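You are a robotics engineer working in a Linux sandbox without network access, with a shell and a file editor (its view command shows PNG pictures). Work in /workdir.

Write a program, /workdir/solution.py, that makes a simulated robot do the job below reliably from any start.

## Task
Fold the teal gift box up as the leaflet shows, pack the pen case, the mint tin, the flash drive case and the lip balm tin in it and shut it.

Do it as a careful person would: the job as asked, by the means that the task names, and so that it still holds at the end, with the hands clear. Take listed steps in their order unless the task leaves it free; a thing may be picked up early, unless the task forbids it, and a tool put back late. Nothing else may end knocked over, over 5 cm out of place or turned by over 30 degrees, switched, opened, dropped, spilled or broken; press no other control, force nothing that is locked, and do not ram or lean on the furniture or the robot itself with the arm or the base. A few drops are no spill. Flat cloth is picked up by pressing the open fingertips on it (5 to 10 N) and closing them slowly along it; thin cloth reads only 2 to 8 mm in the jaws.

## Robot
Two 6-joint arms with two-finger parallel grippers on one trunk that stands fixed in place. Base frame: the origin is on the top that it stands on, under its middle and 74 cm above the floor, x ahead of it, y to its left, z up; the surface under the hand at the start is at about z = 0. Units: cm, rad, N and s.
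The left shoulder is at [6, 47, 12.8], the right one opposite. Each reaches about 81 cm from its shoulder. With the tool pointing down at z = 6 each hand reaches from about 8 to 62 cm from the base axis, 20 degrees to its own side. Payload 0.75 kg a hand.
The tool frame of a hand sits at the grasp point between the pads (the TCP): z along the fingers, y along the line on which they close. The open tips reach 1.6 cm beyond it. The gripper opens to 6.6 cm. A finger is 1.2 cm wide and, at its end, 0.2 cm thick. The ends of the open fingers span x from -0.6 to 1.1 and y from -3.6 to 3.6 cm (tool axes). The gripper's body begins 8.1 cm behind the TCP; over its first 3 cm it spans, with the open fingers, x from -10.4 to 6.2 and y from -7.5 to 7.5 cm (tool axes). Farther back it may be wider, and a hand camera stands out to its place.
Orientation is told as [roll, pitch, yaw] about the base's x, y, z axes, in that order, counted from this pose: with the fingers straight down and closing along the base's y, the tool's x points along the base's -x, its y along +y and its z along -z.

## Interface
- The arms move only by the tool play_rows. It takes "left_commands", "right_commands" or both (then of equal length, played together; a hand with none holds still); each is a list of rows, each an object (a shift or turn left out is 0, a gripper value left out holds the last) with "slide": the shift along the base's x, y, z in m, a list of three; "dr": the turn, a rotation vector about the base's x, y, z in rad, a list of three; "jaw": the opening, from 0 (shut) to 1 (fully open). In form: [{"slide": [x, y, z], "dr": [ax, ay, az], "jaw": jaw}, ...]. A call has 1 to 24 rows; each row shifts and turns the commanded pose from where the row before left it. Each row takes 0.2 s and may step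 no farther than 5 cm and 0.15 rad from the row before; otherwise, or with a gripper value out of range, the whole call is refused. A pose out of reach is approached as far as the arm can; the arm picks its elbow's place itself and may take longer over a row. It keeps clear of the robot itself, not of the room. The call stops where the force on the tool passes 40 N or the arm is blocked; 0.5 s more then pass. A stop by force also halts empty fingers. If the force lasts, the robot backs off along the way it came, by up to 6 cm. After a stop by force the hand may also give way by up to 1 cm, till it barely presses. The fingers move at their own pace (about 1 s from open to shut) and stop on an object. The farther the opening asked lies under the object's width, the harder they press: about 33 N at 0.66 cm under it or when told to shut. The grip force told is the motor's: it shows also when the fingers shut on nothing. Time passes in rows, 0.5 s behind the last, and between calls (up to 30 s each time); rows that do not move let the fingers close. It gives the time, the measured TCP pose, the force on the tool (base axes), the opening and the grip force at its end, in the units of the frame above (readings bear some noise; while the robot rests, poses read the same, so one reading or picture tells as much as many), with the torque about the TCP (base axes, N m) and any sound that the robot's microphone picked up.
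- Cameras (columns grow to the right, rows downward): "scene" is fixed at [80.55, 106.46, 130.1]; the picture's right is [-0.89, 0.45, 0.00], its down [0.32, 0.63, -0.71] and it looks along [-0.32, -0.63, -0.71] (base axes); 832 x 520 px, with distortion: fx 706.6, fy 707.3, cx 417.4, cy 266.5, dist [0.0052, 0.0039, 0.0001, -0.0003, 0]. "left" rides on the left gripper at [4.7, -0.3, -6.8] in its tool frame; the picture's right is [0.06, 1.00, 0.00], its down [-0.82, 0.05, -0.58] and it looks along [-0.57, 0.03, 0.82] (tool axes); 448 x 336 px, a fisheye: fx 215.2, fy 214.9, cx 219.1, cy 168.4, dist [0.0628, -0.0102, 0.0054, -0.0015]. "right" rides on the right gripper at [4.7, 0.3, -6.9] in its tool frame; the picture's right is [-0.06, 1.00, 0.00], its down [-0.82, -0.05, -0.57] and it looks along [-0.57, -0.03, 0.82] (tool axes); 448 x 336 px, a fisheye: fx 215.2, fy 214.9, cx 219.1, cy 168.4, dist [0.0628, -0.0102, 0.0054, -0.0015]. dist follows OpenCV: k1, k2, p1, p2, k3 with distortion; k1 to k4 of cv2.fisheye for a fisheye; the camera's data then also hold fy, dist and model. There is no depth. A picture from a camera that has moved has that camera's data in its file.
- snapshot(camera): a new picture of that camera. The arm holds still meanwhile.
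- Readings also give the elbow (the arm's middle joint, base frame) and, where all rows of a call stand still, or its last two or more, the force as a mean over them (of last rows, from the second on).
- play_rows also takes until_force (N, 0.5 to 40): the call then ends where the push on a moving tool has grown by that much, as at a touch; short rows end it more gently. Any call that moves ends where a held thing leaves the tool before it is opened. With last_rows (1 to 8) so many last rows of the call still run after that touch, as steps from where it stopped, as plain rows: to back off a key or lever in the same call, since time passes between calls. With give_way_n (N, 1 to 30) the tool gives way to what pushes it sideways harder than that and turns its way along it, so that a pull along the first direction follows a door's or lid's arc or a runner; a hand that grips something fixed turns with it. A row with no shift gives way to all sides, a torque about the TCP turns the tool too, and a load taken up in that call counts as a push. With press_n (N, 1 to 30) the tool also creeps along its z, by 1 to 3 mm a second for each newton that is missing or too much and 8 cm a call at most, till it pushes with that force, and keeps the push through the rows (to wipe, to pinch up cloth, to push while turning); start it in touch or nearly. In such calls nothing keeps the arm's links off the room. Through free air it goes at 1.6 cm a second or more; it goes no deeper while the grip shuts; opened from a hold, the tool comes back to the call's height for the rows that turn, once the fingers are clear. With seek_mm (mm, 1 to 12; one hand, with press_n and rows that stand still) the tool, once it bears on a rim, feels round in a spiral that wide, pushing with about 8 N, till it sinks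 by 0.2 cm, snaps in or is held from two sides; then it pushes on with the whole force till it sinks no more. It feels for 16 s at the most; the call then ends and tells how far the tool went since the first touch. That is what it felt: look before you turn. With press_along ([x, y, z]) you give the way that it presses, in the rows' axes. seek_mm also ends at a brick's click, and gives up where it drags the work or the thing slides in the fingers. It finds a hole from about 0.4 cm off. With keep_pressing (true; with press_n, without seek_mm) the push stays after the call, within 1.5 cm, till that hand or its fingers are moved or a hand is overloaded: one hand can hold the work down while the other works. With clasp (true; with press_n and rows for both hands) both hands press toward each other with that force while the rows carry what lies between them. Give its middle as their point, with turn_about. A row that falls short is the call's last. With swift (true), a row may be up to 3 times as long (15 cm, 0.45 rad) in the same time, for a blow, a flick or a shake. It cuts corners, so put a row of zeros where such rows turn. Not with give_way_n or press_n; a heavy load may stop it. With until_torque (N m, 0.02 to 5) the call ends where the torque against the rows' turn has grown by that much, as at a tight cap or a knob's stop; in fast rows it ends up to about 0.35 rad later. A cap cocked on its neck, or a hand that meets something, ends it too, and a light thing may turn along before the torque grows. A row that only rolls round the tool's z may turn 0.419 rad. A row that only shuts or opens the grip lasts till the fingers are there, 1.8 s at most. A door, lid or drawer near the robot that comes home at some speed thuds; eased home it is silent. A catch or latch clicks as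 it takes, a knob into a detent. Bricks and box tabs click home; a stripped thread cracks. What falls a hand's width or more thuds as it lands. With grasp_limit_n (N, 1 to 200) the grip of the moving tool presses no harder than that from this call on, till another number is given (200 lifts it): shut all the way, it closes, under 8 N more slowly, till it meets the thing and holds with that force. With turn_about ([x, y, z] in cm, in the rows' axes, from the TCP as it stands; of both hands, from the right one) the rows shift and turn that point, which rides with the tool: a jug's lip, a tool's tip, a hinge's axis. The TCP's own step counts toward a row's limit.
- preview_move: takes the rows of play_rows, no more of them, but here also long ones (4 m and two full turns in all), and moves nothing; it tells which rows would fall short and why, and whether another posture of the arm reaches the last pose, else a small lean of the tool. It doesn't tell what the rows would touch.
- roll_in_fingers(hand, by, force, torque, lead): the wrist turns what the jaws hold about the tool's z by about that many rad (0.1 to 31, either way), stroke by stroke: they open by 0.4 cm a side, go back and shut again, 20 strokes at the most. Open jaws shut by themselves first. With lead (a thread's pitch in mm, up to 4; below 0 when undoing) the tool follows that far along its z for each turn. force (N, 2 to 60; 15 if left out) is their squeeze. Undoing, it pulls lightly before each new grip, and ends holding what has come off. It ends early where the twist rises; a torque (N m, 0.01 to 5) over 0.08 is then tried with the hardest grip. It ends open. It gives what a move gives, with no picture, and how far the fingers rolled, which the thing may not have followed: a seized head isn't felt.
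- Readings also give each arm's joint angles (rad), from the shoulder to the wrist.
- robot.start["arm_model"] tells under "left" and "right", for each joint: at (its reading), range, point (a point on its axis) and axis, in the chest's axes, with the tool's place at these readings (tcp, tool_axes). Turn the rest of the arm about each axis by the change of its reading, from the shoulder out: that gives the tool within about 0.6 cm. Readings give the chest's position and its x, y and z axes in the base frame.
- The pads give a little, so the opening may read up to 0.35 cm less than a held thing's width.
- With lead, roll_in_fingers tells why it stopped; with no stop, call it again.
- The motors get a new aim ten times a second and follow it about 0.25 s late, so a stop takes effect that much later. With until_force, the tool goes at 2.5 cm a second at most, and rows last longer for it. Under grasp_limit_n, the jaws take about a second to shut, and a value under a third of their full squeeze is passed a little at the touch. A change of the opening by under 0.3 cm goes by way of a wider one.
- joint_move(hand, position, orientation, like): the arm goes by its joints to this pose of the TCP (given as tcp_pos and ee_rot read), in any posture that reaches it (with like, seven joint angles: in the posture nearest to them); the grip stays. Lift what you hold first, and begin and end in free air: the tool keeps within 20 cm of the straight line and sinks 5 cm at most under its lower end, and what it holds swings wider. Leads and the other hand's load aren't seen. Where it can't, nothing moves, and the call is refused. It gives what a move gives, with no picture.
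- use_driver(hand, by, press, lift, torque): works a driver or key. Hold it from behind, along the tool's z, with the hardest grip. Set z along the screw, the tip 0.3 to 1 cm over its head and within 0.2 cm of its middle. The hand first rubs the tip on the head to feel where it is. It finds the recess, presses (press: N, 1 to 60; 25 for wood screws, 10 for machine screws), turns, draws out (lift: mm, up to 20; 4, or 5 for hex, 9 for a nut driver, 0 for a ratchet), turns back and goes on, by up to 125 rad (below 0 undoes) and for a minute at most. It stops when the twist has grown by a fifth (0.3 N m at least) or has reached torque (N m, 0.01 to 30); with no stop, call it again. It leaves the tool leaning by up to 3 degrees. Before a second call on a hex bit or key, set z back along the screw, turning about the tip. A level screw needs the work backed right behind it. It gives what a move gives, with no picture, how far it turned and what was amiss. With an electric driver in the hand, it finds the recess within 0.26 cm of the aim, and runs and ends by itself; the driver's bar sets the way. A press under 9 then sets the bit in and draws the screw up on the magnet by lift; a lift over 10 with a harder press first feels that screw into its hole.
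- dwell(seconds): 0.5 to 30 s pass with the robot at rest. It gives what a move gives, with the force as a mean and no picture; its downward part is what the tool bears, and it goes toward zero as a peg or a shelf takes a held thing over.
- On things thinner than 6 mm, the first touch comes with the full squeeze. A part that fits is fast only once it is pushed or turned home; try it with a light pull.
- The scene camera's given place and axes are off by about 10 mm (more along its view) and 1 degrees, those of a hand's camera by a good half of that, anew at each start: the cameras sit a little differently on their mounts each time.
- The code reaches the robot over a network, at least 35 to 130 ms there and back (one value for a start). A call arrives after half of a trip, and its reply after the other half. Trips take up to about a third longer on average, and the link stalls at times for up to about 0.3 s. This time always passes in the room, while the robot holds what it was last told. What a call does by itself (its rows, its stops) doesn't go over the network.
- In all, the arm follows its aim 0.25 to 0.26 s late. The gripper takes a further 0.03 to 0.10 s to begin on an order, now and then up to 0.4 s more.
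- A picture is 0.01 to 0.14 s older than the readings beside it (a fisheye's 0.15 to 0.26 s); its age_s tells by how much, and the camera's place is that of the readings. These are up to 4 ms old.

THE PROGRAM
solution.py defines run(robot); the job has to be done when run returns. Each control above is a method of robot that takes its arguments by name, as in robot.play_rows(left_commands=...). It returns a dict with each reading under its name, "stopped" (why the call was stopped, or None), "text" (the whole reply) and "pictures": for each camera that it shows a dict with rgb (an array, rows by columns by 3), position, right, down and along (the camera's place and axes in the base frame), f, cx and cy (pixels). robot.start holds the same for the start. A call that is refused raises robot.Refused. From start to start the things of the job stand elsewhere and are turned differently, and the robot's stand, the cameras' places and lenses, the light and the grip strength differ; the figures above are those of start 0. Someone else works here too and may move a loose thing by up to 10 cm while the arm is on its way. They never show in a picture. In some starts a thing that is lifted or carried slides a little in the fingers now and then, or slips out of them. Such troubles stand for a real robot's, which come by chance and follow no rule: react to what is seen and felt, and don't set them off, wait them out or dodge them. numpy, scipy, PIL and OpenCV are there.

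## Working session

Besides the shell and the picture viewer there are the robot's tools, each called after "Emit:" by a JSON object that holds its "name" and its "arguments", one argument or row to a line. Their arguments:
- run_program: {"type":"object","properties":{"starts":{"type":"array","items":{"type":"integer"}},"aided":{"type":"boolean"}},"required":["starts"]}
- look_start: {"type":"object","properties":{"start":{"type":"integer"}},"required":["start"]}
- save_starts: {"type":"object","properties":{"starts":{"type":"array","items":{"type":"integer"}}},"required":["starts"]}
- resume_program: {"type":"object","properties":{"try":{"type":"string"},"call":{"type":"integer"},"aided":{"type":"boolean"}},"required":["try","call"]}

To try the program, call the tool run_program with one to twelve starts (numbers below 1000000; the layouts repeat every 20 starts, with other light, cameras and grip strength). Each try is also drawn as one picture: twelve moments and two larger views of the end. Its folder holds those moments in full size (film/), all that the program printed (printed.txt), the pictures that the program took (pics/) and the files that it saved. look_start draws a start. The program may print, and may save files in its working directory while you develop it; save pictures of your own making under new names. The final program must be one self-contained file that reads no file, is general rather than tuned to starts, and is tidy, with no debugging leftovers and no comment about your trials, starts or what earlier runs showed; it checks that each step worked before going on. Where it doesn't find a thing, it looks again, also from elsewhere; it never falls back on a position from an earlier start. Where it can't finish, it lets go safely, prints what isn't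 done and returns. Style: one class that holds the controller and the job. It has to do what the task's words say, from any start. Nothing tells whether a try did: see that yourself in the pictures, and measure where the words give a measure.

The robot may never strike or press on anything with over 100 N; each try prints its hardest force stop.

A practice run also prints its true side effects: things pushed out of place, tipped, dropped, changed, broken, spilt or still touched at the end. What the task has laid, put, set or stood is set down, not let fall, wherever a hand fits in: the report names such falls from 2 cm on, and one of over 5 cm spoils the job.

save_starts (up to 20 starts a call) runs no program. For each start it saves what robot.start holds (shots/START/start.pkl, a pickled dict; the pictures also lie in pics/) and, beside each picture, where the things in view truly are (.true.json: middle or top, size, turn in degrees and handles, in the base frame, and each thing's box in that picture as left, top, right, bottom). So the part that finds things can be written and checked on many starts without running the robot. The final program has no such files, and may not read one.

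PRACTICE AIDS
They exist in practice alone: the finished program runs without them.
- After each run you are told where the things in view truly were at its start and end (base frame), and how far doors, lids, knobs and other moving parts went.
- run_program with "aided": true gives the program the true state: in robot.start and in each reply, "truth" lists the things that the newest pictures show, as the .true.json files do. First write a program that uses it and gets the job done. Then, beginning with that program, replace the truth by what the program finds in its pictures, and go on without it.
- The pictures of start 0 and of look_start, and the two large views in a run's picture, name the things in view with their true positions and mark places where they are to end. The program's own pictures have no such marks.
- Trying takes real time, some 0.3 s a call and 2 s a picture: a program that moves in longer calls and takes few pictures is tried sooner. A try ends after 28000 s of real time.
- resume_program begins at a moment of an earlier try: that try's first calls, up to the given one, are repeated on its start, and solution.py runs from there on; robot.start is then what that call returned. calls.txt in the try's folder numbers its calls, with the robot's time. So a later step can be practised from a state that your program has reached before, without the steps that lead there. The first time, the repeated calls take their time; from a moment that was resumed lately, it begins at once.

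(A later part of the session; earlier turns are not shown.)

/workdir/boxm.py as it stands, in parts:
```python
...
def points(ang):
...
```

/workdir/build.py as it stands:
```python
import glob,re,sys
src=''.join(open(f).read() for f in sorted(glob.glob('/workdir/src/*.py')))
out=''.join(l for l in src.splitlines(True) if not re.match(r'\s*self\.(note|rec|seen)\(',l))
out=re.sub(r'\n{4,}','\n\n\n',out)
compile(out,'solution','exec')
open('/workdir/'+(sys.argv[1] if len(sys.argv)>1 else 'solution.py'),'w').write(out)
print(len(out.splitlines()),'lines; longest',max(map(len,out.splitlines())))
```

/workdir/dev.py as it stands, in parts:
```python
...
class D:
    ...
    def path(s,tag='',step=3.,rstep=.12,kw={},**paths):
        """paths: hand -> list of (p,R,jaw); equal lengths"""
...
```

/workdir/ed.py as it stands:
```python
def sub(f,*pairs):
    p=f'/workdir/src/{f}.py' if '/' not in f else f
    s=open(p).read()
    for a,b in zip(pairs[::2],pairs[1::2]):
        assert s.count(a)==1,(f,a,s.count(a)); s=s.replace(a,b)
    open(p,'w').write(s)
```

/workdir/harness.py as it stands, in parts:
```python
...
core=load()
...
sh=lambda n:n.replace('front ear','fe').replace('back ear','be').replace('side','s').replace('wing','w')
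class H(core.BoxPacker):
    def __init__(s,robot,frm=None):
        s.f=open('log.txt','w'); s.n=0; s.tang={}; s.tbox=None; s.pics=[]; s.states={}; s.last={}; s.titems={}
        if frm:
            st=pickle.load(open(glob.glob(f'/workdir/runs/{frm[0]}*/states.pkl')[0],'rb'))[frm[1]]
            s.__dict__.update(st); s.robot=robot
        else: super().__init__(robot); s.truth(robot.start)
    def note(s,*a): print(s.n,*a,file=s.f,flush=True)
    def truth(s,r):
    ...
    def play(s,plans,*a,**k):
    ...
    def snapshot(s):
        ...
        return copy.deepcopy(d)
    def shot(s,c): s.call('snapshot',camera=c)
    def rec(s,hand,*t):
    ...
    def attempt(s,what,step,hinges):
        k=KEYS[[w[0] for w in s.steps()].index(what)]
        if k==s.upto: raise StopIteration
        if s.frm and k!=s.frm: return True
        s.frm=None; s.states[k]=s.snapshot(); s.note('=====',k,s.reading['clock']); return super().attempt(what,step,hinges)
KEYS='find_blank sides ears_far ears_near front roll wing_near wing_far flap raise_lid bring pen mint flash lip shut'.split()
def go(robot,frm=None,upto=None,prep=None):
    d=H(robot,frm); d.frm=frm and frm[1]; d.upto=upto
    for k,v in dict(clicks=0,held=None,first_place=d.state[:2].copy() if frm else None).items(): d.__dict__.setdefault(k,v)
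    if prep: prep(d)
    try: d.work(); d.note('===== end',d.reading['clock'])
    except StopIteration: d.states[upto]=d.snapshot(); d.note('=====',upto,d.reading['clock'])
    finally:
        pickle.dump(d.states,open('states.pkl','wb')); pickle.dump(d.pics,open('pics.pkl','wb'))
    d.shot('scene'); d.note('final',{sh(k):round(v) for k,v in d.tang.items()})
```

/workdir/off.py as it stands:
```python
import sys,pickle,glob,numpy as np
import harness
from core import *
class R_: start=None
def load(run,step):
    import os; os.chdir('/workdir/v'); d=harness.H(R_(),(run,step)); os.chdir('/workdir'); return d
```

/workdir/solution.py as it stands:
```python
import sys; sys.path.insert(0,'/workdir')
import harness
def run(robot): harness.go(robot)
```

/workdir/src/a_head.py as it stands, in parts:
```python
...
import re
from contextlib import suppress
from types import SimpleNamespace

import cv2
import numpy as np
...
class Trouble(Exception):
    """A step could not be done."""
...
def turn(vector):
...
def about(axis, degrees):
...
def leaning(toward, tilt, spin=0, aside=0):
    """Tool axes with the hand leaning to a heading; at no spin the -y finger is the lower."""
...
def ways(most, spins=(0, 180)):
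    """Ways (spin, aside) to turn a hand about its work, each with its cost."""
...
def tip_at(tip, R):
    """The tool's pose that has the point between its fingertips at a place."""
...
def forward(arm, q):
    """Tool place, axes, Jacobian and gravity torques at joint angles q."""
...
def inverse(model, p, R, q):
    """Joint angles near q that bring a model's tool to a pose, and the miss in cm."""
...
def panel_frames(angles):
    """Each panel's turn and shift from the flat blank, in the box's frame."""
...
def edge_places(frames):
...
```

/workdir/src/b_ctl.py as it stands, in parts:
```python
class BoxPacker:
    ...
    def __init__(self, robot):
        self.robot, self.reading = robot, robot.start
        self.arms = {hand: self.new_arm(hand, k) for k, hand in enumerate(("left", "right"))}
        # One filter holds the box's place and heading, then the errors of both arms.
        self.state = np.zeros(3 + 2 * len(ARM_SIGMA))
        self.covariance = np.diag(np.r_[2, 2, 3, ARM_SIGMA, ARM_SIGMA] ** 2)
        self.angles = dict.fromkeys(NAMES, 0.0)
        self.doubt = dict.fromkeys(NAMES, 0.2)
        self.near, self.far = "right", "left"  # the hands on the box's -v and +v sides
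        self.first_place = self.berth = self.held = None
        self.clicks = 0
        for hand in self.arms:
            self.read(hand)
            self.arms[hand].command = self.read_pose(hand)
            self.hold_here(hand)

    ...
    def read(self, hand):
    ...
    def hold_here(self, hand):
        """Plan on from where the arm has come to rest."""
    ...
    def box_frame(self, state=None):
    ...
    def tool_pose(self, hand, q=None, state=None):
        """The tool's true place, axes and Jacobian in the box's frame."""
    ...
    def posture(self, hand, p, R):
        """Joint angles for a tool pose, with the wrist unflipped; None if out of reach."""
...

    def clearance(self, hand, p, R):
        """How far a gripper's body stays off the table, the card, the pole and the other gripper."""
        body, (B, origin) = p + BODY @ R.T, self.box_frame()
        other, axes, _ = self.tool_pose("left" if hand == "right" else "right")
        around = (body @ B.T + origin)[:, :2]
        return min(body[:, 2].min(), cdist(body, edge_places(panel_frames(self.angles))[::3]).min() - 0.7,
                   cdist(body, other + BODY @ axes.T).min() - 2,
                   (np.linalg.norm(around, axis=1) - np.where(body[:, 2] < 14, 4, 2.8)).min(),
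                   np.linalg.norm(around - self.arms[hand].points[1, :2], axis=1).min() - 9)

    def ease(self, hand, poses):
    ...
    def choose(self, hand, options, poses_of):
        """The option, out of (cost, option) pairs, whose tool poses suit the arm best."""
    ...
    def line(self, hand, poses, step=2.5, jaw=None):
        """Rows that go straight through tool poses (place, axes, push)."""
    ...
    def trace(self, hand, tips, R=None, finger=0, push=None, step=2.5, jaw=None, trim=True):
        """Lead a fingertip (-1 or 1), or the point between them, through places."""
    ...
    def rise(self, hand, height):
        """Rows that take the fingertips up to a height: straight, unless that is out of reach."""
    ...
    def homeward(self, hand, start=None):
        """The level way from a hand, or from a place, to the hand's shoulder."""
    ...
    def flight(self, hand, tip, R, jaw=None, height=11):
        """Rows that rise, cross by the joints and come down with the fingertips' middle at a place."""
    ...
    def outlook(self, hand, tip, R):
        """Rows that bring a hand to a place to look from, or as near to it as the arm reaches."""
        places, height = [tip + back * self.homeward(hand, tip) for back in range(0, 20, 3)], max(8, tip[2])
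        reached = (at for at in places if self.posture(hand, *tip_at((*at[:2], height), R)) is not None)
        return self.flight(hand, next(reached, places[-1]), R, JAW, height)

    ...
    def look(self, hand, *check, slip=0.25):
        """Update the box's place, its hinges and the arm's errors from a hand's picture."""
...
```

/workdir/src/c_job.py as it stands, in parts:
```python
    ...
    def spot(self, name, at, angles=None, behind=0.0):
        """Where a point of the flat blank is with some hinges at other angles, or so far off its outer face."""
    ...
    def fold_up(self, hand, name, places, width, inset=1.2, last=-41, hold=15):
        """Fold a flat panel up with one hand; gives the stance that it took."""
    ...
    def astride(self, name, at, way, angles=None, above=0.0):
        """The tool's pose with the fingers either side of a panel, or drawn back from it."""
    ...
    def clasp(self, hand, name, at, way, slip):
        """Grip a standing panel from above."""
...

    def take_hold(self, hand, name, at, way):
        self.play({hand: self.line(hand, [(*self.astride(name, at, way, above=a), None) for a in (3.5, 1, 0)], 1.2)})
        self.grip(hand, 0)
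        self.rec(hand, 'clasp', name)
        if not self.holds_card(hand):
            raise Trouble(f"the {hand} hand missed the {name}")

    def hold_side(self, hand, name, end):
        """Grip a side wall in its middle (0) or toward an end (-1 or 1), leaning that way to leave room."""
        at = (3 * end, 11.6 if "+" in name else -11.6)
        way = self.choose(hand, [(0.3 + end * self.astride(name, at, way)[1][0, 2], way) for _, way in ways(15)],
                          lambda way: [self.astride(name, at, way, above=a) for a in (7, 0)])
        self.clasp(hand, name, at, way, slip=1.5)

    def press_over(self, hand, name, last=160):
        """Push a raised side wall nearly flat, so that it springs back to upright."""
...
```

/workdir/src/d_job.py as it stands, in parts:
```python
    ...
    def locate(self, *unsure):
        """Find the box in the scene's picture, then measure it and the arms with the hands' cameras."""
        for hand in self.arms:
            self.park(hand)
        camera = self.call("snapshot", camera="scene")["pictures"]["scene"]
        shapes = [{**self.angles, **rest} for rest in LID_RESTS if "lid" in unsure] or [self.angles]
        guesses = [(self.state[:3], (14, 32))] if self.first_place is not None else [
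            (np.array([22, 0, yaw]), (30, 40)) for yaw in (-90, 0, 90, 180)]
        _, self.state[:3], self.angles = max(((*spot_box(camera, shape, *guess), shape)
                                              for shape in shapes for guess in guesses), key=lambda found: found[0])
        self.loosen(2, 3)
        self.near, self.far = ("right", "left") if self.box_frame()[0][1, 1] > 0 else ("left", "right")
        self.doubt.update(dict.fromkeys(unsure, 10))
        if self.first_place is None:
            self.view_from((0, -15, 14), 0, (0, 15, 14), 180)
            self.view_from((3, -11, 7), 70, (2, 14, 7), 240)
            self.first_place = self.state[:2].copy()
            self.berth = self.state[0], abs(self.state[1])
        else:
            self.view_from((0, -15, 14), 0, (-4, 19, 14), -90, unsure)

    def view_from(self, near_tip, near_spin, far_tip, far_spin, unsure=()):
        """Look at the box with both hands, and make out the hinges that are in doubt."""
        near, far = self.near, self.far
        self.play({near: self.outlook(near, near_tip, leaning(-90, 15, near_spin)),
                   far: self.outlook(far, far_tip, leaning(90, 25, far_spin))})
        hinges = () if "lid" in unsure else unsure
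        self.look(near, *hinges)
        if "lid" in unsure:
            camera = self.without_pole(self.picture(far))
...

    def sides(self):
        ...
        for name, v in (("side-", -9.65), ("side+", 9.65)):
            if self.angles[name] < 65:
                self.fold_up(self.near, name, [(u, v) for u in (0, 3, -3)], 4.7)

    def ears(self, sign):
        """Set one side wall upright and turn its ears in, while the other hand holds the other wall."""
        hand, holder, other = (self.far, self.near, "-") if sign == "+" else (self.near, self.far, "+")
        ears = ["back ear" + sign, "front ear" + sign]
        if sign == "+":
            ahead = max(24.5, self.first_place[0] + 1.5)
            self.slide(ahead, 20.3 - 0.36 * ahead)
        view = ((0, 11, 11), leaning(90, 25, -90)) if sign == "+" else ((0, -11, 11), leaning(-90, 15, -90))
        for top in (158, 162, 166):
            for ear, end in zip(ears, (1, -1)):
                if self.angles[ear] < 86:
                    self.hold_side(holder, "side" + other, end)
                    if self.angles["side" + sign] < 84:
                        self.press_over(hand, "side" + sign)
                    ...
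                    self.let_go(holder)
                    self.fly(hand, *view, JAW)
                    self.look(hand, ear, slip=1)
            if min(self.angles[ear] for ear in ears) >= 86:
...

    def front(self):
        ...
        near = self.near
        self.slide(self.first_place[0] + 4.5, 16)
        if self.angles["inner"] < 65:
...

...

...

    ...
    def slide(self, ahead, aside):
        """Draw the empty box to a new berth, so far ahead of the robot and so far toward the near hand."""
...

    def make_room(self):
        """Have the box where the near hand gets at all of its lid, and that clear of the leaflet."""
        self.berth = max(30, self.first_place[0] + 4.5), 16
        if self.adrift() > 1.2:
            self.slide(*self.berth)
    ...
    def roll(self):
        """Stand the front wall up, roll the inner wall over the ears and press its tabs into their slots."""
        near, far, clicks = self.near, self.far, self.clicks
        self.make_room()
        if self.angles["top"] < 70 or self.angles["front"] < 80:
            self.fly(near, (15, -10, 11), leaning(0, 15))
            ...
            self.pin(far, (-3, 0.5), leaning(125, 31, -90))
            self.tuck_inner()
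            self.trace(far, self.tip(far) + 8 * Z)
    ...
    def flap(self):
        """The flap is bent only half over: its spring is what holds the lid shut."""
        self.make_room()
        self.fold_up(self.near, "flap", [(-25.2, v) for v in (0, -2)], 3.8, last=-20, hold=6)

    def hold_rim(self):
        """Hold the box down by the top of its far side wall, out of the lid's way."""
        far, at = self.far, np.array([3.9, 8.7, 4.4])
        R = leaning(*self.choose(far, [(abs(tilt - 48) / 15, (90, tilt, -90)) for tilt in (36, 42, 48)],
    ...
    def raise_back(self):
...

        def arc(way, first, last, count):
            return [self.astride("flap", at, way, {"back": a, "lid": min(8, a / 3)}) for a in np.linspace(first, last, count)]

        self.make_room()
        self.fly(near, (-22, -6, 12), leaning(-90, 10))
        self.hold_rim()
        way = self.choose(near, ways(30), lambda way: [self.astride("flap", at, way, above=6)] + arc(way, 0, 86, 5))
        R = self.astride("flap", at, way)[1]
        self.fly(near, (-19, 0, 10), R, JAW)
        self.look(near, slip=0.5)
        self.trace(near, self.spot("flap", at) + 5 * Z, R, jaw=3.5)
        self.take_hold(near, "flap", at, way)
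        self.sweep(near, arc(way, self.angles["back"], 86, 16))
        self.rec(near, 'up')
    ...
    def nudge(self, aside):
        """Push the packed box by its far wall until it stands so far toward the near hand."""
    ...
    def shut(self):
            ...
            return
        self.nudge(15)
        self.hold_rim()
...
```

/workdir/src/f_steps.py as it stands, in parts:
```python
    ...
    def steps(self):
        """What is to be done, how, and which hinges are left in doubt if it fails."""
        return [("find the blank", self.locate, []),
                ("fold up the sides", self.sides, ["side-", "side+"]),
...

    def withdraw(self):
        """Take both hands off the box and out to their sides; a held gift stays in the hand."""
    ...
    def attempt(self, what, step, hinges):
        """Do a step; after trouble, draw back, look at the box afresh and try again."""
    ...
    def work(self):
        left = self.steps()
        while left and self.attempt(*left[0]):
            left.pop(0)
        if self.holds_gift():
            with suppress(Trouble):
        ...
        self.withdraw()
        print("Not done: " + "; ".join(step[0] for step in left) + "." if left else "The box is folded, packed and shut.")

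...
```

```bash
cd /workdir; cp -r src old/src_084; python3 build.py v/sol_084.py; python3 - <<'E'
from ed import sub
sub('b_ctl',
'''        self.first_place = self.berth = self.held = None
''','''        self.berths = self.berth = self.held = None
''',
'''    def clearance(self, hand, p, R):
        """How far a gripper's body stays off the table, the card, the pole and the other gripper."""
        body, (B, origin) = p + BODY @ R.T, self.box_frame()
        other, axes, _ = self.tool_pose("left" if hand == "right" else "right")
        around = (body @ B.T + origin)[:, :2]
        return min(body[:, 2].min(), cdist(body, edge_places(panel_frames(self.angles))[::3]).min() - 0.7,
                   cdist(body, other + BODY @ axes.T).min() - 2,
                   (np.linalg.norm(around, axis=1) - np.where(body[:, 2] < 14, 4, 2.8)).min(),
                   np.linalg.norm(around - self.arms[hand].points[1, :2], axis=1).min() - 9)
''','''    def off_robot(self, hand, p, R):
        """How far a gripper's body stays off the robot's pole and its own arm's foot."""
        body, (B, origin) = p + BODY @ R.T, self.box_frame()
        around = (body @ B.T + origin)[:, :2]
        return min((np.linalg.norm(around, axis=1) - np.where(body[:, 2] < 14, 4, 2.8)).min(),
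                   np.linalg.norm(around - self.arms[hand].points[1, :2], axis=1).min() - 9)

    def clearance(self, hand, p, R):
        """How far a gripper's body stays off the table, the card, the other gripper and the robot."""
        body, (other, axes, _) = p + BODY @ R.T, self.tool_pose("left" if hand == "right" else "right")
        return min(body[:, 2].min(), cdist(body, edge_places(panel_frames(self.angles))[::3]).min() - 0.7,
                   cdist(body, other + BODY @ axes.T).min() - 2, self.off_robot(hand, p, R))
''',
'''        """Rows that bring a hand to a place to look from, or as near to it as the arm reaches."""
        places, height''','''        """Rows that bring a hand to a place to look from, or as near to it as the arm gets."""
        while self.off_robot(hand, *tip_at(tip, R)) < 2:
            tip = tip + X @ self.box_frame()[0]
        places, height''')
sub('c_job',
'''        """Grip a side wall in its middle (0) or toward an end (-1 or 1), leaning that way to leave room."""
        at = (3 * end, 11.6 if "+" in name else -11.6)
        way = self.choose(hand, [(0.3 + end * self.astride(name, at, way)[1][0, 2], way) for _, way in ways(15)],
                          lambda way: [self.astride(name, at, way, above=a) for a in (7, 0)])
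        self.clasp(hand, name, at, way, slip=1.5)
''','''        """Grip a side wall in its middle (0) or toward an end (-1 or 1), leaning that way to leave room."""
        holds = [((u, 11.6 if "+" in name else -11.6), way) for u in (-3, 0, 3) for _, way in ways(15)]
        hold = self.choose(
            hand, [(0.3 + abs(at[0] - 3 * end) / 6 + end * self.astride(name, at, way)[1][0, 2], (at, way))
                   for at, way in holds], lambda hold: [self.astride(name, *hold, above=a) for a in (7, 0)])
        self.clasp(hand, name, *hold, slip=1.5)
''')
sub('d_job',
'if self.first_place is not None else [','if self.berths else [',
'''        if self.first_place is None:
''','''        if not self.berths:
''',
'''            self.first_place = self.state[:2].copy()
            self.berth = self.state[0], abs(self.state[1])
''','''            self.berth = self.state[0], abs(self.state[1])
            self.berths = self.plan_berths(self.state[0])
''',
'''    def view_from(self,''','''    def lid_ahead(self):
        """Whether the lid points away from the robot."""
        return self.box_frame()[0][0, 0] < 0

    def plan_berths(self, x):
        """Where the box is to stand for each part of the job: so far ahead, and so far toward the near hand.

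        The hands need room from the robot's pole; the leaflet may stand just beyond the blank.
        """
        if self.lid_ahead():
            return {"far side": (x, 20.5), "back ear": (x + 0.5, 17.5), "lid": (x - 3, 17.5), "back": (x + 1.5, 20),
                    "front ear": (x + 14, 12), "front": (x + 14, 16), "roll": (x + 14, 15), "pack": (x + 11, 9)}
        ears, rest = max(24.5, x + 1.5), (max(30, x + 4.5), 16)
        return {"far side": self.berth, "back ear": (ears, 20.3 - 0.36 * ears), "front": (x + 4.5, 16),
                "roll": rest, "lid": rest, "back": rest, "pack": (29.5, 7.5)}

    def view_from(self,''',
'''            if self.angles[name] < 65:
                self.fold_up(self.near, name, [(u, v) for u in (0, 3, -3)], 4.7)
''','''            if self.angles[name] < 65:
                if name == "side+" and self.lid_ahead():
                    self.make_room("far side")
                self.fold_up(self.near, name, [(u, v) for u in (0, 3, -3)], 4.7)
''',
'''    def ears(self, sign):''','''    def ears(self, sign, ends):''',
'''        ears = ["back ear" + sign, "front ear" + sign]
        if sign == "+":
            ahead = max(24.5, self.first_place[0] + 1.5)
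            self.slide(ahead, 20.3 - 0.36 * ahead)
        view = ((0, 11, 11), leaning(90, 25, -90)) if sign == "+" else ((0, -11, 11), leaning(-90, 15, -90))
        for top in (158, 162, 166):
            for ear, end in zip(ears, (1, -1)):
                if self.angles[ear] < 86:
                    self.hold_side(holder, "side" + other, end)
''','''        ears = [end + sign for end in ends]
        if sign == "+":
            self.slide(*self.berths[ends[0]])
        view = ((0, 11, 11), leaning(90, 25, -90)) if sign == "+" else ((0, -11, 11), leaning(-90, 15, -90))
        for top in (158, 162, 166):
            for ear in ears:
                if self.angles[ear] < 86:
                    self.hold_side(holder, "side" + other, 1 if "back" in ear else -1)
''',
'''                    self.fly(hand, *view, JAW)
''','''                    self.play({hand: self.outlook(hand, *view)})
''',
'self.slide(self.first_place[0] + 4.5, 16)','self.slide(*self.berths["front"])',
'''    def make_room(self):
        """Have the box where the near hand gets at all of its lid, and that clear of the leaflet."""
        self.berth = max(30, self.first_place[0] + 4.5), 16
''','''    def make_room(self, work):
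        """Have the box in its berth for a part of the job, and the far hand out of the way."""
        self.berth = self.berths[work]
''',
'''self.clicks
        self.make_room()''','''self.clicks
        self.make_room("roll")''',
'''-9.25
        self.make_room()''','''-9.25
        self.make_room("lid")''',
'''shut."""
        self.make_room()''','''shut."""
        self.make_room("lid")''',
'''    def hold_rim(self):''','''    def hold_rim(self, u=3.9):''','np.array([3.9, 8.7, 4.4])','np.array([u, 8.7, 4.4])',
'''        def arc(way, first, last, count):
            return [self.astride("flap", at, way, {"back": a, "lid": min(8, a / 3)}) for a in np.linspace(first, last, count)]

        self.make_room()
        self.fly(near, (-22, -6, 12), leaning(-90, 10))
        self.hold_rim()
        way = self.choose(near, ways(30), lambda way: [self.astride("flap", at, way, above=6)] + arc(way, 0, 86, 5))
        R = self.astride("flap", at, way)[1]
        self.fly(near, (-19, 0, 10), R, JAW)
        self.look(near, slip=0.5)
        self.trace(near, self.spot("flap", at) + 5 * Z, R, jaw=3.5)
        self.take_hold(near, "flap", at, way)
''','''        def bent(back):  # next to the leaflet the flap is held upright
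            return {"back": back, "lid": min(8, back / 3), "flap": max(self.angles["flap"], upright - back)}

        def arc(way, first, last, count):
            return [self.astride("flap", at, way, bent(back)) for back in np.linspace(first, last, count)]

        upright = 85 if self.lid_ahead() else 0
        self.make_room("back")
        self.fly(near, (-22, -6, 12), leaning(-90, 10))
        self.hold_rim(0 if self.lid_ahead() else 3.9)
        way = self.choose(near, ways(30), lambda way: [self.astride("flap", at, way, bent(0), 6)] + arc(way, 0, 86, 5))
        R = self.astride("flap", at, way, bent(0))[1]
        self.fly(near, (-19, 0, 10), R, JAW)
        self.look(near, slip=0.5)
        self.trace(near, self.spot("flap", at) + 5 * Z, R, jaw=4.4 if upright else 3.5)
        self.take_hold(near, "flap", at, way, bent(0) if upright else None)
''',
'self.nudge(15)','self.nudge(9 if self.lid_ahead() else 15)')
sub('c_job','''    def take_hold(self, hand, name, at, way):
        self.play({hand: self.line(hand, [(*self.astride(name, at, way, above=a), None) for a in (3.5, 1, 0)], 1.2)})''',
'''    def take_hold(self, hand, name, at, way, angles=None):
        self.play({hand: self.line(hand, [(*self.astride(name, at, way, angles, a), None) for a in (3.5, 1, 0)], 1.2)})''')
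s=open('src/f_steps.py').read()
a=s.index('        return [("find the blank"'); b=s.index('    def withdraw')
s=s[:a]+'''        def ears(*ends):
            return [(f"turn in the {side} {' and '.join(ends)}", partial(self.ears, sign, ends),
                     [name + sign for name in ("side", *ends)]) for side, sign in (("far", "+"), ("near", "-"))]

        front = [("raise the front wall", self.front, ["front", "inner"]),
                 ("roll the front wall in", self.roll, ["front", "top", "inner"])]
        lid = [("fold the lid's near wing", partial(self.wing, "-"), ["wing-"]),
               ("fold the lid's far wing", partial(self.wing, "+"), ["wing+"]),
               ("fold the lid's flap", self.flap, ["flap"]),
               ("raise the back wall", self.raise_back, ["back", "lid"])]
        yield "find the blank", self.locate, []
        yield "fold up the sides", self.sides, ["side-", "side+"]
        if self.lid_ahead():  # the front comes clear of the robot's pole only once the lid is off the table
            yield from ears("back ear") + lid + ears("front ear") + front
        else:
            yield from ears("back ear", "front ear") + front + lid
        yield "bring the box near the gifts", lambda: self.slide(*self.berths["pack"]), []
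        yield from ((f"pack the {name}", partial(self.pack, name), []) for name in GIFTS)
        yield "shut the box", self.shut, ["back", "lid"]

'''+s[b:]
open('src/f_steps.py','w').write(s)
sub('f_steps','''        left = self.steps()
        while left and self.attempt(*left[0]):
            left.pop(0)
''','''        left = [what for what, *_ in dropwhile(lambda step: self.attempt(*step), self.steps())]
''','"; ".join(step[0] for step in left)','"; ".join(left)')
sub('a_head','from contextlib import suppress\n','from contextlib import suppress\nfrom functools import partial\nfrom itertools import dropwhile\n')
sub('/workdir/harness.py',"k=KEYS[[w[0] for w in s.steps()].index(what)]","k=key(what)",
"def go(robot",'''def key(what):
    for t,k in (('blank','find_blank'),('sides','sides'),('far back ear and','ears_far'),('near back ear and','ears_near'),('far back','bear_far'),('near back','bear_near'),('far front','fear_far'),('near front','fear_near'),('raise the front','front'),('roll','roll'),('near wing','wing_near'),('far wing','wing_far'),('flap','flap'),('back wall','raise_lid'),('bring','bring'),('pen','pen'),('mint','mint'),('flash','flash'),('lip','lip'),('shut','shut')):
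        if t in what: return k
def go(robot''',
"    for k,v in dict(clicks=0,held=None,first_place=d.state[:2].copy() if frm else None).items(): d.__dict__.setdefault(k,v)\n",
"    if frm and d.berths:\n        d.berths=d.plan_berths(d.x0)\n",
"        s.frm=None; s.states[k]=s.snapshot();","        s.frm=None\n        if k=='sides' and 'x0' not in s.__dict__: s.x0=s.berth[0]\n        s.states[k]=s.snapshot();",
"    def withdraw_" if False else "    def shot(s,c)","    def withdraw(s):\n        s.troubles=s.__dict__.get('troubles',0)+1\n        if s.troubles>s.most: raise StopIteration\n        super().withdraw()\n    def shot(s,c)",
"def go(robot,frm=None,upto=None,prep=None):\n    d=H(robot,frm);","def go(robot,frm=None,upto=None,prep=None,most=99):\n    d=H(robot,frm); d.most=most; d.troubles=0;")
E
grep -n "first_place" src/*; python3 build.py v/t.py; ./H ",most=0"
```

```text
1629 lines; longest 133
1662 lines; longest 133
def run(robot): harness.go(robot,most=0)
```

```bash
cd /workdir; cat solution.py; grep -n "def withdraw" -A4 harness.py; sed -n '/^def go/,$p' harness.py; grep -n "def outlook" -A9 src/b_ctl.py
```

```text
import sys; sys.path.insert(0,'/workdir')
import harness
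def run(robot): harness.go(robot,most=0)
53:    def withdraw(s):
54-        s.troubles=s.__dict__.get('troubles',0)+1
55-        if s.troubles>s.most: raise StopIteration
56-        super().withdraw()
57-    def shot(s,c): s.call('snapshot',camera=c)
def go(robot,frm=None,upto=None,prep=None,most=99):
    d=H(robot,frm); d.most=most; d.troubles=0; d.frm=frm and frm[1]; d.upto=upto
    if frm and d.berths:
        d.berths=d.plan_berths(d.x0)
    if prep: prep(d)
    try: d.work(); d.note('===== end',d.reading['clock'])
    except StopIteration: d.states[upto]=d.snapshot(); d.note('=====',upto,d.reading['clock'])
    finally:
        pickle.dump(d.states,open('states.pkl','wb')); pickle.dump(d.pics,open('pics.pkl','wb'))
    d.shot('scene'); d.note('final',{sh(k):round(v) for k,v in d.tang.items()})
285:    def outlook(self, hand, tip, R):
286-        """Rows that bring a hand to a place to look from, or as near to it as the arm gets."""
287-        while self.off_robot(hand, *tip_at(tip, R)) < 2:
288-            tip = tip + X @ self.box_frame()[0]
289-        places, height = [tip + back * self.homeward(hand, tip) for back in range(0, 20, 3)], max(8, tip[2])
290-        reached = (at for at in places if self.posture(hand, *tip_at((*at[:2], height), R)) is not None)
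291-        return self.flight(hand, next(reached, places[-1]), R, JAW, height)
292-
293-    def wait(self, seconds):
294-        self.call("dwell", seconds=seconds)
```

```bash
cd /workdir; sed -i 's/raise StopIteration/raise Halt/; s/except StopIteration/except Halt/; s/^class H(core.BoxPacker):/class Halt(Exception): pass\nclass H(core.BoxPacker):/' harness.py; python3 -c "import harness"; ./H ",most=1"
```

```text
def run(robot): harness.go(robot,most=1)
```

Emit:
{"name": "run_program", "arguments": {
  "starts": [17],
  "aided": true
}}

```text
start 17: the program ran to its end; ended at 142 s after 81 calls; force stops 1, the hardest at 41 N; side effects: none; picture: runs/086_start17/film.png
truly, at the start (base frame, cm): teal gift box middle [10.0, 17.0, 0.2], turned -90.0 degrees; pen case middle [18.2, -12.3, 1.4], turned -3.0 degrees; teal gift box inside top [10.2, 17.0, 0.3], turned -90.0 degrees; mint tin middle [13.5, -19.5, 1.3], turned -3.0 degrees; flash drive case middle [22.1, -20.0, 1.4], turned -3.0 degrees; lip balm tin middle [17.4, -27.4, 1.4], turned -3.0 degrees; teal gift box right lid wing middle [28.8, 6.0, 0.2], turned to 0.0 degrees (shut 90.0, open 0.0); gift box leaflet middle [51.1, 14.3, 13.3], turned -94.0 degrees; teal gift box lid flap middle [37.1, 17.0, 0.2], turned to 0.0 degrees (shut 90.0, open 0.0); teal gift box lid middle [28.6, 17.0, 0.2], turned to 0.0 degrees (shut 90.0, open 0.0); teal gift box right back ear middle [19.5, 5.0, 0.2], turned to 0.0 degrees (shut 90.0, open 0.0); teal gift box back wall middle [19.6, 17.0, 0.2], turned to -0.0 degrees (shut 90.0, open 0.0); teal gift box left lid wing middle [28.9, 28.0, 0.2], turned to 0.0 degrees (shut 90.0, open 0.0); teal gift box right side middle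 [10.0, 5.0, 0.2], turned to 0.0 degrees (shut 90.0, open 0.0); gift tray middle [17.8, -20.2, 0.6], turned -3.0 degrees; teal gift box left back ear middle [19.5, 29.0, 0.2], turned to 0.0 degrees (shut 90.0, open 0.0)
truly, at the end (base frame, cm): teal gift box middle [10.1, 15.4, 0.2], turned -90.0 degrees; pen case middle [18.2, -12.3, 1.4], turned -3.0 degrees; teal gift box inside top [10.2, 15.4, 0.3], turned -90.0 degrees; mint tin middle [13.5, -19.5, 1.3], turned -3.0 degrees; flash drive case middle [22.1, -20.0, 1.4], turned -3.0 degrees; lip balm tin middle [17.4, -27.4, 1.4], turned -3.0 degrees; teal gift box left side middle [10.0, 25.7, 2.4], turned to 74.2 degrees (shut 90.0, open 0.0); teal gift box left back ear middle [19.5, 25.7, 2.4], turned to -0.0 degrees (shut 90.0, open 0.0); teal gift box left front ear middle [0.3, 25.6, 2.4], turned to 0.0 degrees (shut 90.0, open 0.0); teal gift box back wall middle [19.6, 15.4, 0.2], turned to 0.1 degrees (shut 90.0, open 0.0); teal gift box left lid wing middle [28.9, 26.4, 0.2], turned to 0.0 degrees (shut 90.0, open 0.0); teal gift box front wall middle [0.5, 15.3, 0.2], turned to 0.1 degrees (shut 90.0, open 0.0); teal gift box wall top middle [-2.2, 15.3, 0.2], turned to -0.0 degrees (shut 90.0, open 0.0); teal gift box lid middle [28.6, 15.4, 0.2], turned to -0.2 degrees (shut 90.0, open 0.0); teal gift box inner wall middle [-4.8, 15.3, 0.2], turned to -0.0 degrees (shut 90.0, open 0.0); teal gift box right side middle [10.1, 3.3, 0.2], turned to 0.2 degrees (shut 90.0, open 0.0)
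truly, parts that move: teal gift box right lid wing turns from 90 (shut) to 0 (open) degrees: 0 at the start, 0 to 0 on the way, -0 at the end; teal gift box lid flap turns from 90 (shut) to 0 (open) degrees: 0 at the start, 0 to 0 on the way, 0 at the end; teal gift box lid turns from 90 (shut) to 0 (open) degrees: 0 at the start, -0.2 to 0 on the way, -0.2 at the end; teal gift box right back ear turns from 90 (shut) to 0 (open) degrees: 0 at the start, 0 to 0 on the way, 0 at the end; teal gift box back wall turns from 90 (shut) to 0 (open) degrees: -0 at the start, -0 to 0.2 on the way, 0.1 at the end; teal gift box left lid wing turns from 90 (shut) to 0 (open) degrees: 0 at the start, 0 to 0 on the way, 0 at the end; teal gift box right side turns from 90 (shut) to 0 (open) degrees: 0 at the start, 0 to 0.2 on the way, 0.2 at the end; teal gift box left back ear turns from 90 (shut) to 0 (open) degrees: 0 at the start, 0 to 0.1 on the way, -0 at the end
Trying to fold up the sides: a move ended early (stopped in row 1 (left hand): the force on the tool passed its limit at 41 N (the readings are from after the stop); the commanded pose is now the measured one).
Trying to fold up the sides: the left hand cannot reach its place.
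```

```bash
cd /workdir; grep -v "wait $" runs/086_start17/log.txt | cut -c1-210
```

```text
0 ===== find_blank 0.0
1 locate  box[10.0, 17.0, 0.2, -90.0, 0]
9 look l  0.93/552 d [0.17 0.45 0.18]  
11 look r  0.95/437 d [0.84 0.34 0.04]  
14 look l  0.78/325 d [-0.4   0.35  0.02]  ['be-', 'be+', 'fe+']
16 look r  0.85/317 d [ 0.07 -0.03  0.01]  ['s-', 'fe-', 'lid', 'w+']
16 ===== sides 26.5
19 choose -0.11 ((-3, -9.65), 0, -12)
22 look l  0.90/252 d [ 0.04 -0.03  0.07]  
26 feel l e[-0.1  0.1  0.2] F[-1  3 16] 
26 touch left 0.22 [-1.2  2.7 15.9]
27 fold_up l e[-0.1 -0.3 -0.1] F[ 0 14 16] box[10.0, 16.8, 0.2, -90.0, 0]
27 P [-0.1 -0.3 -0.1] [  0. -14.  16.] 5.54 
28 fold_up l e[-0.  -0.3 -0.1] F[ 1  6 32] 
29   TXT ['stopped in row 1 (left hand): the force on the tool passed its limit at 41 N (the readings are from after the stop); the commanded pose is now the measured one'] fold_up sides attempt [ 2.6 -2.1  5.8
29 TROUBLE a move ended early (stopped in row 1 (left hand): the force on the tool passed its limit at 41 N (the readings are from after the stop); the commanded pose is now the measured one)
31   TXT ["left hand out of reach, approached as far as the arm can: row 5 (row 5: the arm would meet the robot's body; short by 0.5 cm and 0.0 rad)"]
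34 withdraw r e[-1.3 -0.1 -0.6] F[ 4 -1  2] 
44 look l  0.94/542 d [-0.44  0.18  0.02] s+=-1~2(0) s-=1~3(0) 
46 look r  0.99/386 d [-0.26 -0.   -0.05]  
47 sides r e[ 0.1  0.1 -0.4] F[ 0  0 -4] 
49 choose -0.09 ((-3, -9.65), 180, 0)
53 look l  0.99/312 d [-0.08  0.04  0.  ] s-=-1~2(0) 
57 touch left 0.03 [ 0.3  0.  11.4]
58 fold_up  box[10.0, 16.3, 0.2, -90.0, 0]
58 P [ 0.1 -0.1 -0.1] [  1. -11.  11.] 5.49 
59 fold_up l e[ 0.1 -0.1 -0.1] F[ 0  0 17] 
60 fold_up l e[ 0.2 -0.1 -0.1] F[ 3 -5 20] 
61 G [ 0.2 -0.1 -0.1] [-3.  5. 28.] 5.46 
62 fold_up l e[ 0.1  0.3 -0.3] F[-1 12 23] s-=53 box[10.0, 16.1, 0.2, -89.0, 0]
62 R [ 0.1  0.3 -0.3] [  0. -12.  23.] 4.97 
63 wait box[10.0, 16.0, 0.2, -90.0, 0]
64 fold_up  s-=28
67 look l  0.86/219 d [-0.17 -0.69 -0.04] s-=29~2(28) 
69 fold_up l e[ 0.  -0.1  0.2] F[-1 13 16] s-=49 box[10.1, 14.2, 0.2, -89.0, 0]
70 fold_up l e[ 0. -0.  0.] F[-2  9 14] 
71 fold_up l e[ 0. -0. -0.] F[-2  9 14] s-=50
72 fold_up l e[0. 0. 0.] F[-3  8 13] 
73 fold_up l e[0. 0. 0.] F[-3  8 13] box[10.1, 14.2, 0.2, -90.0, 0]
74 fold_up l e[0.1 0.5 0.4] F[ 0 -2 19] s-=130 box[10.0, 15.9, 0.2, -90.0, 0]
74 crease [0.1 0.5 0.4] [ 0.  1. 19.] 0.22 
75 wait s-=132
76 fold_up l e[-0.1  0.4  0.5] F[ 0  3 20] s-=75 box[10.0, 15.4, 0.2, -90.0, 0]
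78 let_go l e[ 0.2 -0.2 -0.4] F[-2 -2 -5] 
79 slide r e[0.1 0.1 0.5] F[-4 -1 -4] 
80 TROUBLE the left hand cannot reach its place
80 ===== None 141.6
81 final {'w+': 0, 'flap': 0, 'lid': 0, 'be+': 0, 'back': 0, 'w-': 0, 's+': 0, 'be-': 0, 's-': 74, 'fe-': 0, 'fe+': 0, 'front': 0, 'top': 0, 'inner': 0}
```

View /workdir/runs/086_start17/film.png

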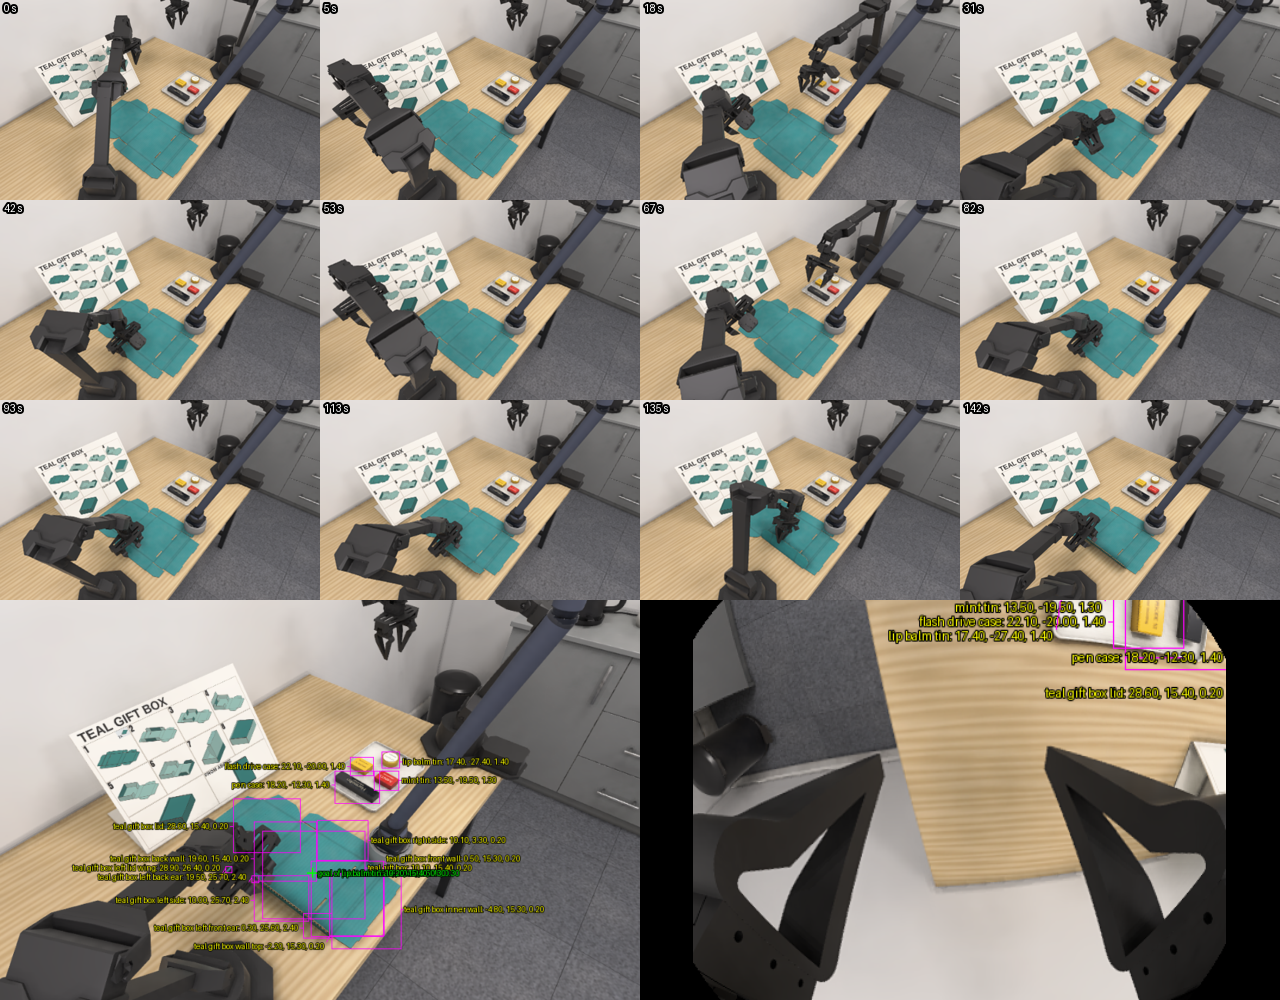

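```bash
cd /workdir; cat > v/r17.py <<'E'
import sys; sys.path.insert(0,'/workdir')
from off import *
d=load('086','sides')
print(d.arms['left'].limits.round(2).T, d.state[:3])
def raw(hand,p,R):
    self=d; arm, (B, origin) = self.arms[hand], self.box_frame()
    wrist = B @ (p - 20 * R[:, 2]) + origin - arm.points[1]
    waist, x_axis, way = np.arctan2(wrist[1], wrist[0]), B @ R[:, 0], arm.axes[0, 2]
    seed = np.array([way * waist, 0.3, 1.6, 0, 1.2, way * (waist - np.arctan2(-x_axis[1], -x_axis[0]))])
    q, miss = inverse(lambda q: self.tool_pose(hand, q), p, R, seed)
    return ((q + np.pi) % (2 * np.pi) - np.pi).round(2), round(miss,2)
for tip in ((0,-2,11),(-3,-2,11),(-6,-2,11)):
    print(tip,raw('left',*tip_at(tip,leaning(-90,8,-90))))
E
python3 v/r17.py
```

```text
[[-3.05 -1.82  0.03 -3.05 -1.83 -3.05]
 [ 3.05  1.22  3.11  3.05  2.2   3.05]] [  9.63  16.78 181.1 ]
(0, -2, 11) (array([ 1.46, -0.28,  2.23, -0.03,  1.02,  3.  ]), np.float64(0.0))
(-3, -2, 11) (array([ 1.34, -0.27,  2.22, -0.01,  1.02,  2.87]), np.float64(0.0))
(-6, -2, 11) (array([ 1.23, -0.24,  2.19,  0.  ,  1.02,  2.75]), np.float64(0.0))
```

```bash
cd /workdir; python3 - <<'E'
from ed import sub
sub('b_ctl','''    def outlook(self, hand, tip, R):''','''    def outlook(self, hand, tip, R, height=8):''',
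'''        places, height = [tip + back * self.homeward(hand, tip) for back in range(0, 20, 3)], max(8, tip[2])
        reached = (at for at in places if self.posture(hand, *tip_at((*at[:2], height), R)) is not None)
        return self.flight(hand, next(reached, places[-1]), R, JAW, height)
''','''        for back, turned in product(range(0, 20, 3), (0, -20, 20)):
            with suppress(Trouble):
                at = tip + back * self.homeward(hand, tip)
                return self.flight(hand, at, about(Z, turned) @ R, JAW, max(height, tip[2]))
        raise Trouble(f"the {hand} hand finds no place to look from")
''')
sub('a_head','import dropwhile','import dropwhile, product')
sub('d_job','''        near, R, self.berth = self.near, leaning(-90, 8, -90), (ahead, aside)''','''        near, self.berth = self.near, (ahead, aside)''',
'''            self.fly(near, (0, -2, 9), R, JAW, 9 if count else 11)
''','''            self.play({near: self.outlook(near, (0, -2, 9), leaning(-90, 8, -90), 11)})
''','self.pin(near, (0, 0), R, force=10)','self.pin(near, (0, 0), self.tool_pose(near, self.arms[near].goal)[1], force=10)')
E
./H ",most=2"
```

```text
def run(robot): harness.go(robot,most=2)
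```

```bash
cd /workdir; cat > v/dry.py <<'E'
import sys; sys.path.insert(0,'/workdir')
from off import *
import core
d0=load(sys.argv[1],'sides')
def seg(a,b,n=12): return a+(b-a)*np.linspace(0,1,n)[:,None]
def links(arm,q):
    R,t,pts=np.eye(3),np.zeros(3),[]
    for i in range(6):
        pts.append(R@arm.points[i]+t); R=R@turn(arm.axes[i]*(q[i]-arm.at[i])); t=pts[-1]-R@arm.points[i]
    p,R=forward(arm,q)[:2]
    return np.vstack([seg(pts[1],pts[2]),seg(pts[2],pts[4]),seg(pts[4],p-11*R[:,2])])
def leaf(P):
    q=(P-[51.1,14.3,0])@about(Z,-4); return np.where((abs(q[:,1])<22)&(q[:,2]<28),(-9.65+q[:,2]*.51-q[:,0])*.89,np.maximum(abs(q[:,1])-21,5)).min()
class D(core.BoxPacker):
    def note(s,*a):
        if a[0]=='choose' and a[1]<.45: print('   choose',sys._getframe(2).f_code.co_name,*a[1:])
    def rec(s,*a): pass
    def passes(s,*a): return True
    def wait(s,*a): s.clicks+=1
    def look(s,hand,*check,slip=0):
        for n in check:
            if 'wing' in n and s.angles[n]>85: s.angles[n]=96
        if s.angles['front']>40 and s.angles['front']<80: s.angles['front']=25
    def grip(s,h,o,force=0): s.arms[h].opening=max(o,.22) if sys._getframe(1).f_code.co_name!='tuck_inner' else .85
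    def holds_card(s,h): return True
    def touch(s,hand,at,R,finger,height): s.trace(hand,(*at,height),R,finger)
    def lever(s,h,n,*a,**k):
        o=s.grip; s.grip=lambda *a,**k:0; super().lever(h,n,*a,**k); del s.grip; s.angles[n]=28
    def fold_ear(s,h,n,top): super().fold_ear(h,n,top); s.angles[n]=90
    def park(s,h):
        s.play({h:s.rise(h,16)}); a=s.arms[h]; a.q=inverse(lambda q:forward(a,q),np.array([30,np.sign(a.points[1,1])*44,24]),DOWN,[0,-.2,1.6,0,1.7,0])[0]; s.hold_here(h)
    def locate(s,*a): s.angles.update(back=88,lid=94)
    def play(s,plans,trim=True,**k):
        w={}
        for i in range(max(map(len,plans.values()))):
            for h,pl in plans.items():
                a=s.arms[h]; q,push,jaw=pl[min(i,len(pl)-1)]; a.q=a.goal=q; a.push=push
                if jaw is not None: a.opening=max(min(jaw,JAW),.22)
            for h in plans:
                a=s.arms[h]; o='left' if h=='right' else 'right'; p,R,_=s.tool_pose(h); B,org=s.box_frame(); body=p+BODY@R.T
                fing=np.array([p+R@[x,y*(a.opening/2+.3+(1.6-z)*.4),z] for y in(-1,1) for z in(1.6,-1,-3) for x in(0,1)])
                L=links(a,a.q); L2=links(s.arms[o],s.arms[o].q); p2,R2,_=s.tool_pose(o); b2=(p2+BODY@R2.T)@B.T+org; bb=body@B.T+org
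                m=dict(robot=s.off_robot(h,p,R),arm_pole=np.linalg.norm(L[:,:2],axis=1).min()-5.8,leaf=min(leaf(bb),leaf(fing@B.T+org),leaf(L)-3) if s.lid_ahead() else 9,
                  card=cdist(body,edge_places(panel_frames(s.angles))[::2]).min()-.3,grip=cdist(bb,b2).min()-1,arms=min(cdist(L,L2).min()-6,cdist(L,b2).min()-3,cdist(L2,bb).min()-3),
                  lim=10*min((a.q-a.limits[:,0]).min(),(a.limits[:,1]-a.q).min()),elbow=10*(a.q[2]-.2),wrist=10*(a.q[4]-.05))
                for k_,v in m.items():
                    if v<1.2: w[h[0]+' '+k_]=round(min(w.get(h[0]+' '+k_,9),float(v)),1)
        if w: print('  ',[f.f_code.co_name+':%d'%f.f_lineno for f in map(sys._getframe,(3,2,1))],w)
d=D.__new__(D); d.__dict__.update(d0.__dict__); d.berths=d.plan_berths(d.state[0]); d.berth=d.state[0],abs(d.state[1])
for a in d.arms.values(): a.force=np.zeros(3)
for what,step,_ in list(d.steps())[1:]:
    print(what,d.state[:3].round(1))
    if what.startswith('pack'):
        name=what[9:]; d.park(d.near); d.held=SimpleNamespace(name=name,tilt=24,hang=.6); d.holds_gift=lambda:True; d.see=lambda *a,**k:None; d.set_down=lambda at,R:d.trace(d.far,(*at[:2],7),R); step=lambda:d.put(name)
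    try: step()
    except Trouble as t:
        import traceback; print('   TROUBLE',t,[f.name+':%d'%f.lineno for f in traceback.extract_tb(t.__traceback__)][1:]); 
        for h in d.arms: d.park(h)
    if 'roll' in what: d.angles.update(front=89.5,top=79,inner=100)
E
time python3 v/dry.py 086 2>&1 | sed 's/np.float64//g' | cut -c1-170
```

```text
fold up the sides [  9.6  16.8 181.1]
   choose stance -0.11 ((-3, -9.65), 0, -12)
   choose hold_side 0.2 ((-3, -11.6), (0, (-15.0)))
   ['sides:1191', 'make_room:1271', 'slide:1262'] {'l robot': 0.4}
   ['slide:1264', 'let_go:1001', 'trace:697'] {'l robot': -0.1}
   ['sides:1191', 'make_room:1271', 'slide:1252'] {'l robot': -0.2, 'l lim': 1.1}
   choose stance 0.12 ((0, 9.65), 0, 12)
   ['sides:1192', 'fold_up:1008', 'fly:767'] {'l lim': 1.1}
turn in the far back ear [  9.6  20.5 180. ]
   ['<module>:55', 'ears:1199', 'slide:1252'] {'l lim': 1.1}
   choose hold_side -0.62 ((-3, -11.6), (180, (-15.0)))
   ['hold_side:1082', 'clasp:1065', 'fly:767'] {'l lim': 1.1, 'l robot': 0.8}
   ['hold_side:1082', 'clasp:1067', 'take_hold:1070'] {'l robot': 1.0}
   ['<module>:55', 'ears:1199', 'slide:1252'] {'l lim': 1.1}
   choose hold_side -0.56 ((-3, -11.6), (180, (-15.0)))
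   ['hold_side:1082', 'clasp:1065', 'fly:767'] {'l lim': 1.1}
   choose fold_ear 0.12 (0, (-12.0))
turn in the near back ear [ 10.1  17.5 180. ]
   choose hold_side 0.23 ((3, 11.6), (0, (0.0)))
   choose press_over -0.37 (20, 180, -15)
   choose fold_ear -0.15 (180, (24.0))
fold the lid's near wing [ 10.1  17.5 180. ]
   ['wing:1357', 'make_room:1271', 'slide:1252'] {'l lim': 1.1}
   ['hold_side:1082', 'clasp:1065', 'fly:767'] {'l lim': 1.1}
   TROUBLE the wing- does not come up ['wing:1358', 'fold_up:1020']
fold the lid's far wing [  6.6  17.5 180. ]
   TROUBLE the wing+ does not come up ['wing:1358', 'fold_up:1020']
fold the lid's flap [  6.6  17.5 180. ]
   TROUBLE the flap does not come up ['flap:1371', 'fold_up:1020']
raise the back wall [  6.6  17.5 180. ]
   choose hold_rim -0.7 (90, 48, -90)
   ['raise_back:1402', 'hold_rim:1380', 'trace:697'] {'r robot': -0.4, 'r wrist': 0.9}
   ['<module>:55', 'raise_back:1402', 'hold_rim:1382'] {'r robot': -0.4, 'r wrist': 0.9}
   ['<module>:55', 'raise_back:1416', 'trace:697'] {'r robot': -0.1}
turn in the far front ear [ 11.1  20.  180. ]
   ['<module>:55', 'ears:1199', 'slide:1262'] {'l card': 0.3}
   choose fold_ear 0.35 (180, (12.0))
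turn in the near front ear [ 23.6  12.  180. ]
   choose fold_ear -0.17 (0, (-24.0))
raise the front wall [ 23.6  12.  180. ]
   choose stance 0.33 ((12.5, 0), 0, 0)
   choose stance 0.32 ((7.15, 0), 0, 0)
   choose stance 0.32 ((7.15, 0), 0, 0)
roll the front wall in [ 23.6  16.  180. ]
   TROUBLE the right hand cannot reach its place ['roll:1282', 'pin:898', 'fly:767', 'flight:750']
bring the box near the gifts [ 23.6  16.  180. ]
pack the pen case [ 20.6   9.  180. ]
pack the mint tin [ 20.6   9.  180. ]
pack the flash drive case [ 20.6   9.  180. ]
pack the lip balm tin [ 20.6   9.  180. ]
shut the box [ 20.6   9.  180. ]
   choose hold_rim 0.19 (90, 48, -90)
   ['<module>:55', 'shut:1485', 'pinch:1465'] {'l card': 0.7}
   ['<module>:55', 'shut:1485', 'pinch:1465'] {'l card': 0.5}
   ['<module>:55', 'shut:1487', 'pinch:1465'] {'l card': 1.1}
   ['<module>:55', 'shut:1489', 'pinch:1465'] {'l card': 0.8}
   ['<module>:55', 'shut:1489', 'pinch:1465'] {'l card': 0.1}
   ['<module>:55', 'shut:1489', 'pinch:1465'] {'l card': 1.0}
   ['<module>:55', 'shut:1489', 'pinch:1465'] {'l card': 0.4}
Traceback (most recent call last):
  File "/workdir/v/dry.py", line 55, in <module>
    try: step()
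         ~~~~^^
  File "core", line 1490, in shut
  File "/workdir/v/dry.py", line 48, in play
    if w: print('  ',[f.f_code.co_name+':%d'%f.f_lineno for f in map(sys._getframe,(3,2,1))],w)
                                                                 ~~~^^^^^^^^^^^^^^^^^^^^^^^
ValueError: call stack is not deep enough
real	0m19.493s
user	0m19.384s
sys	0m0.065s
```

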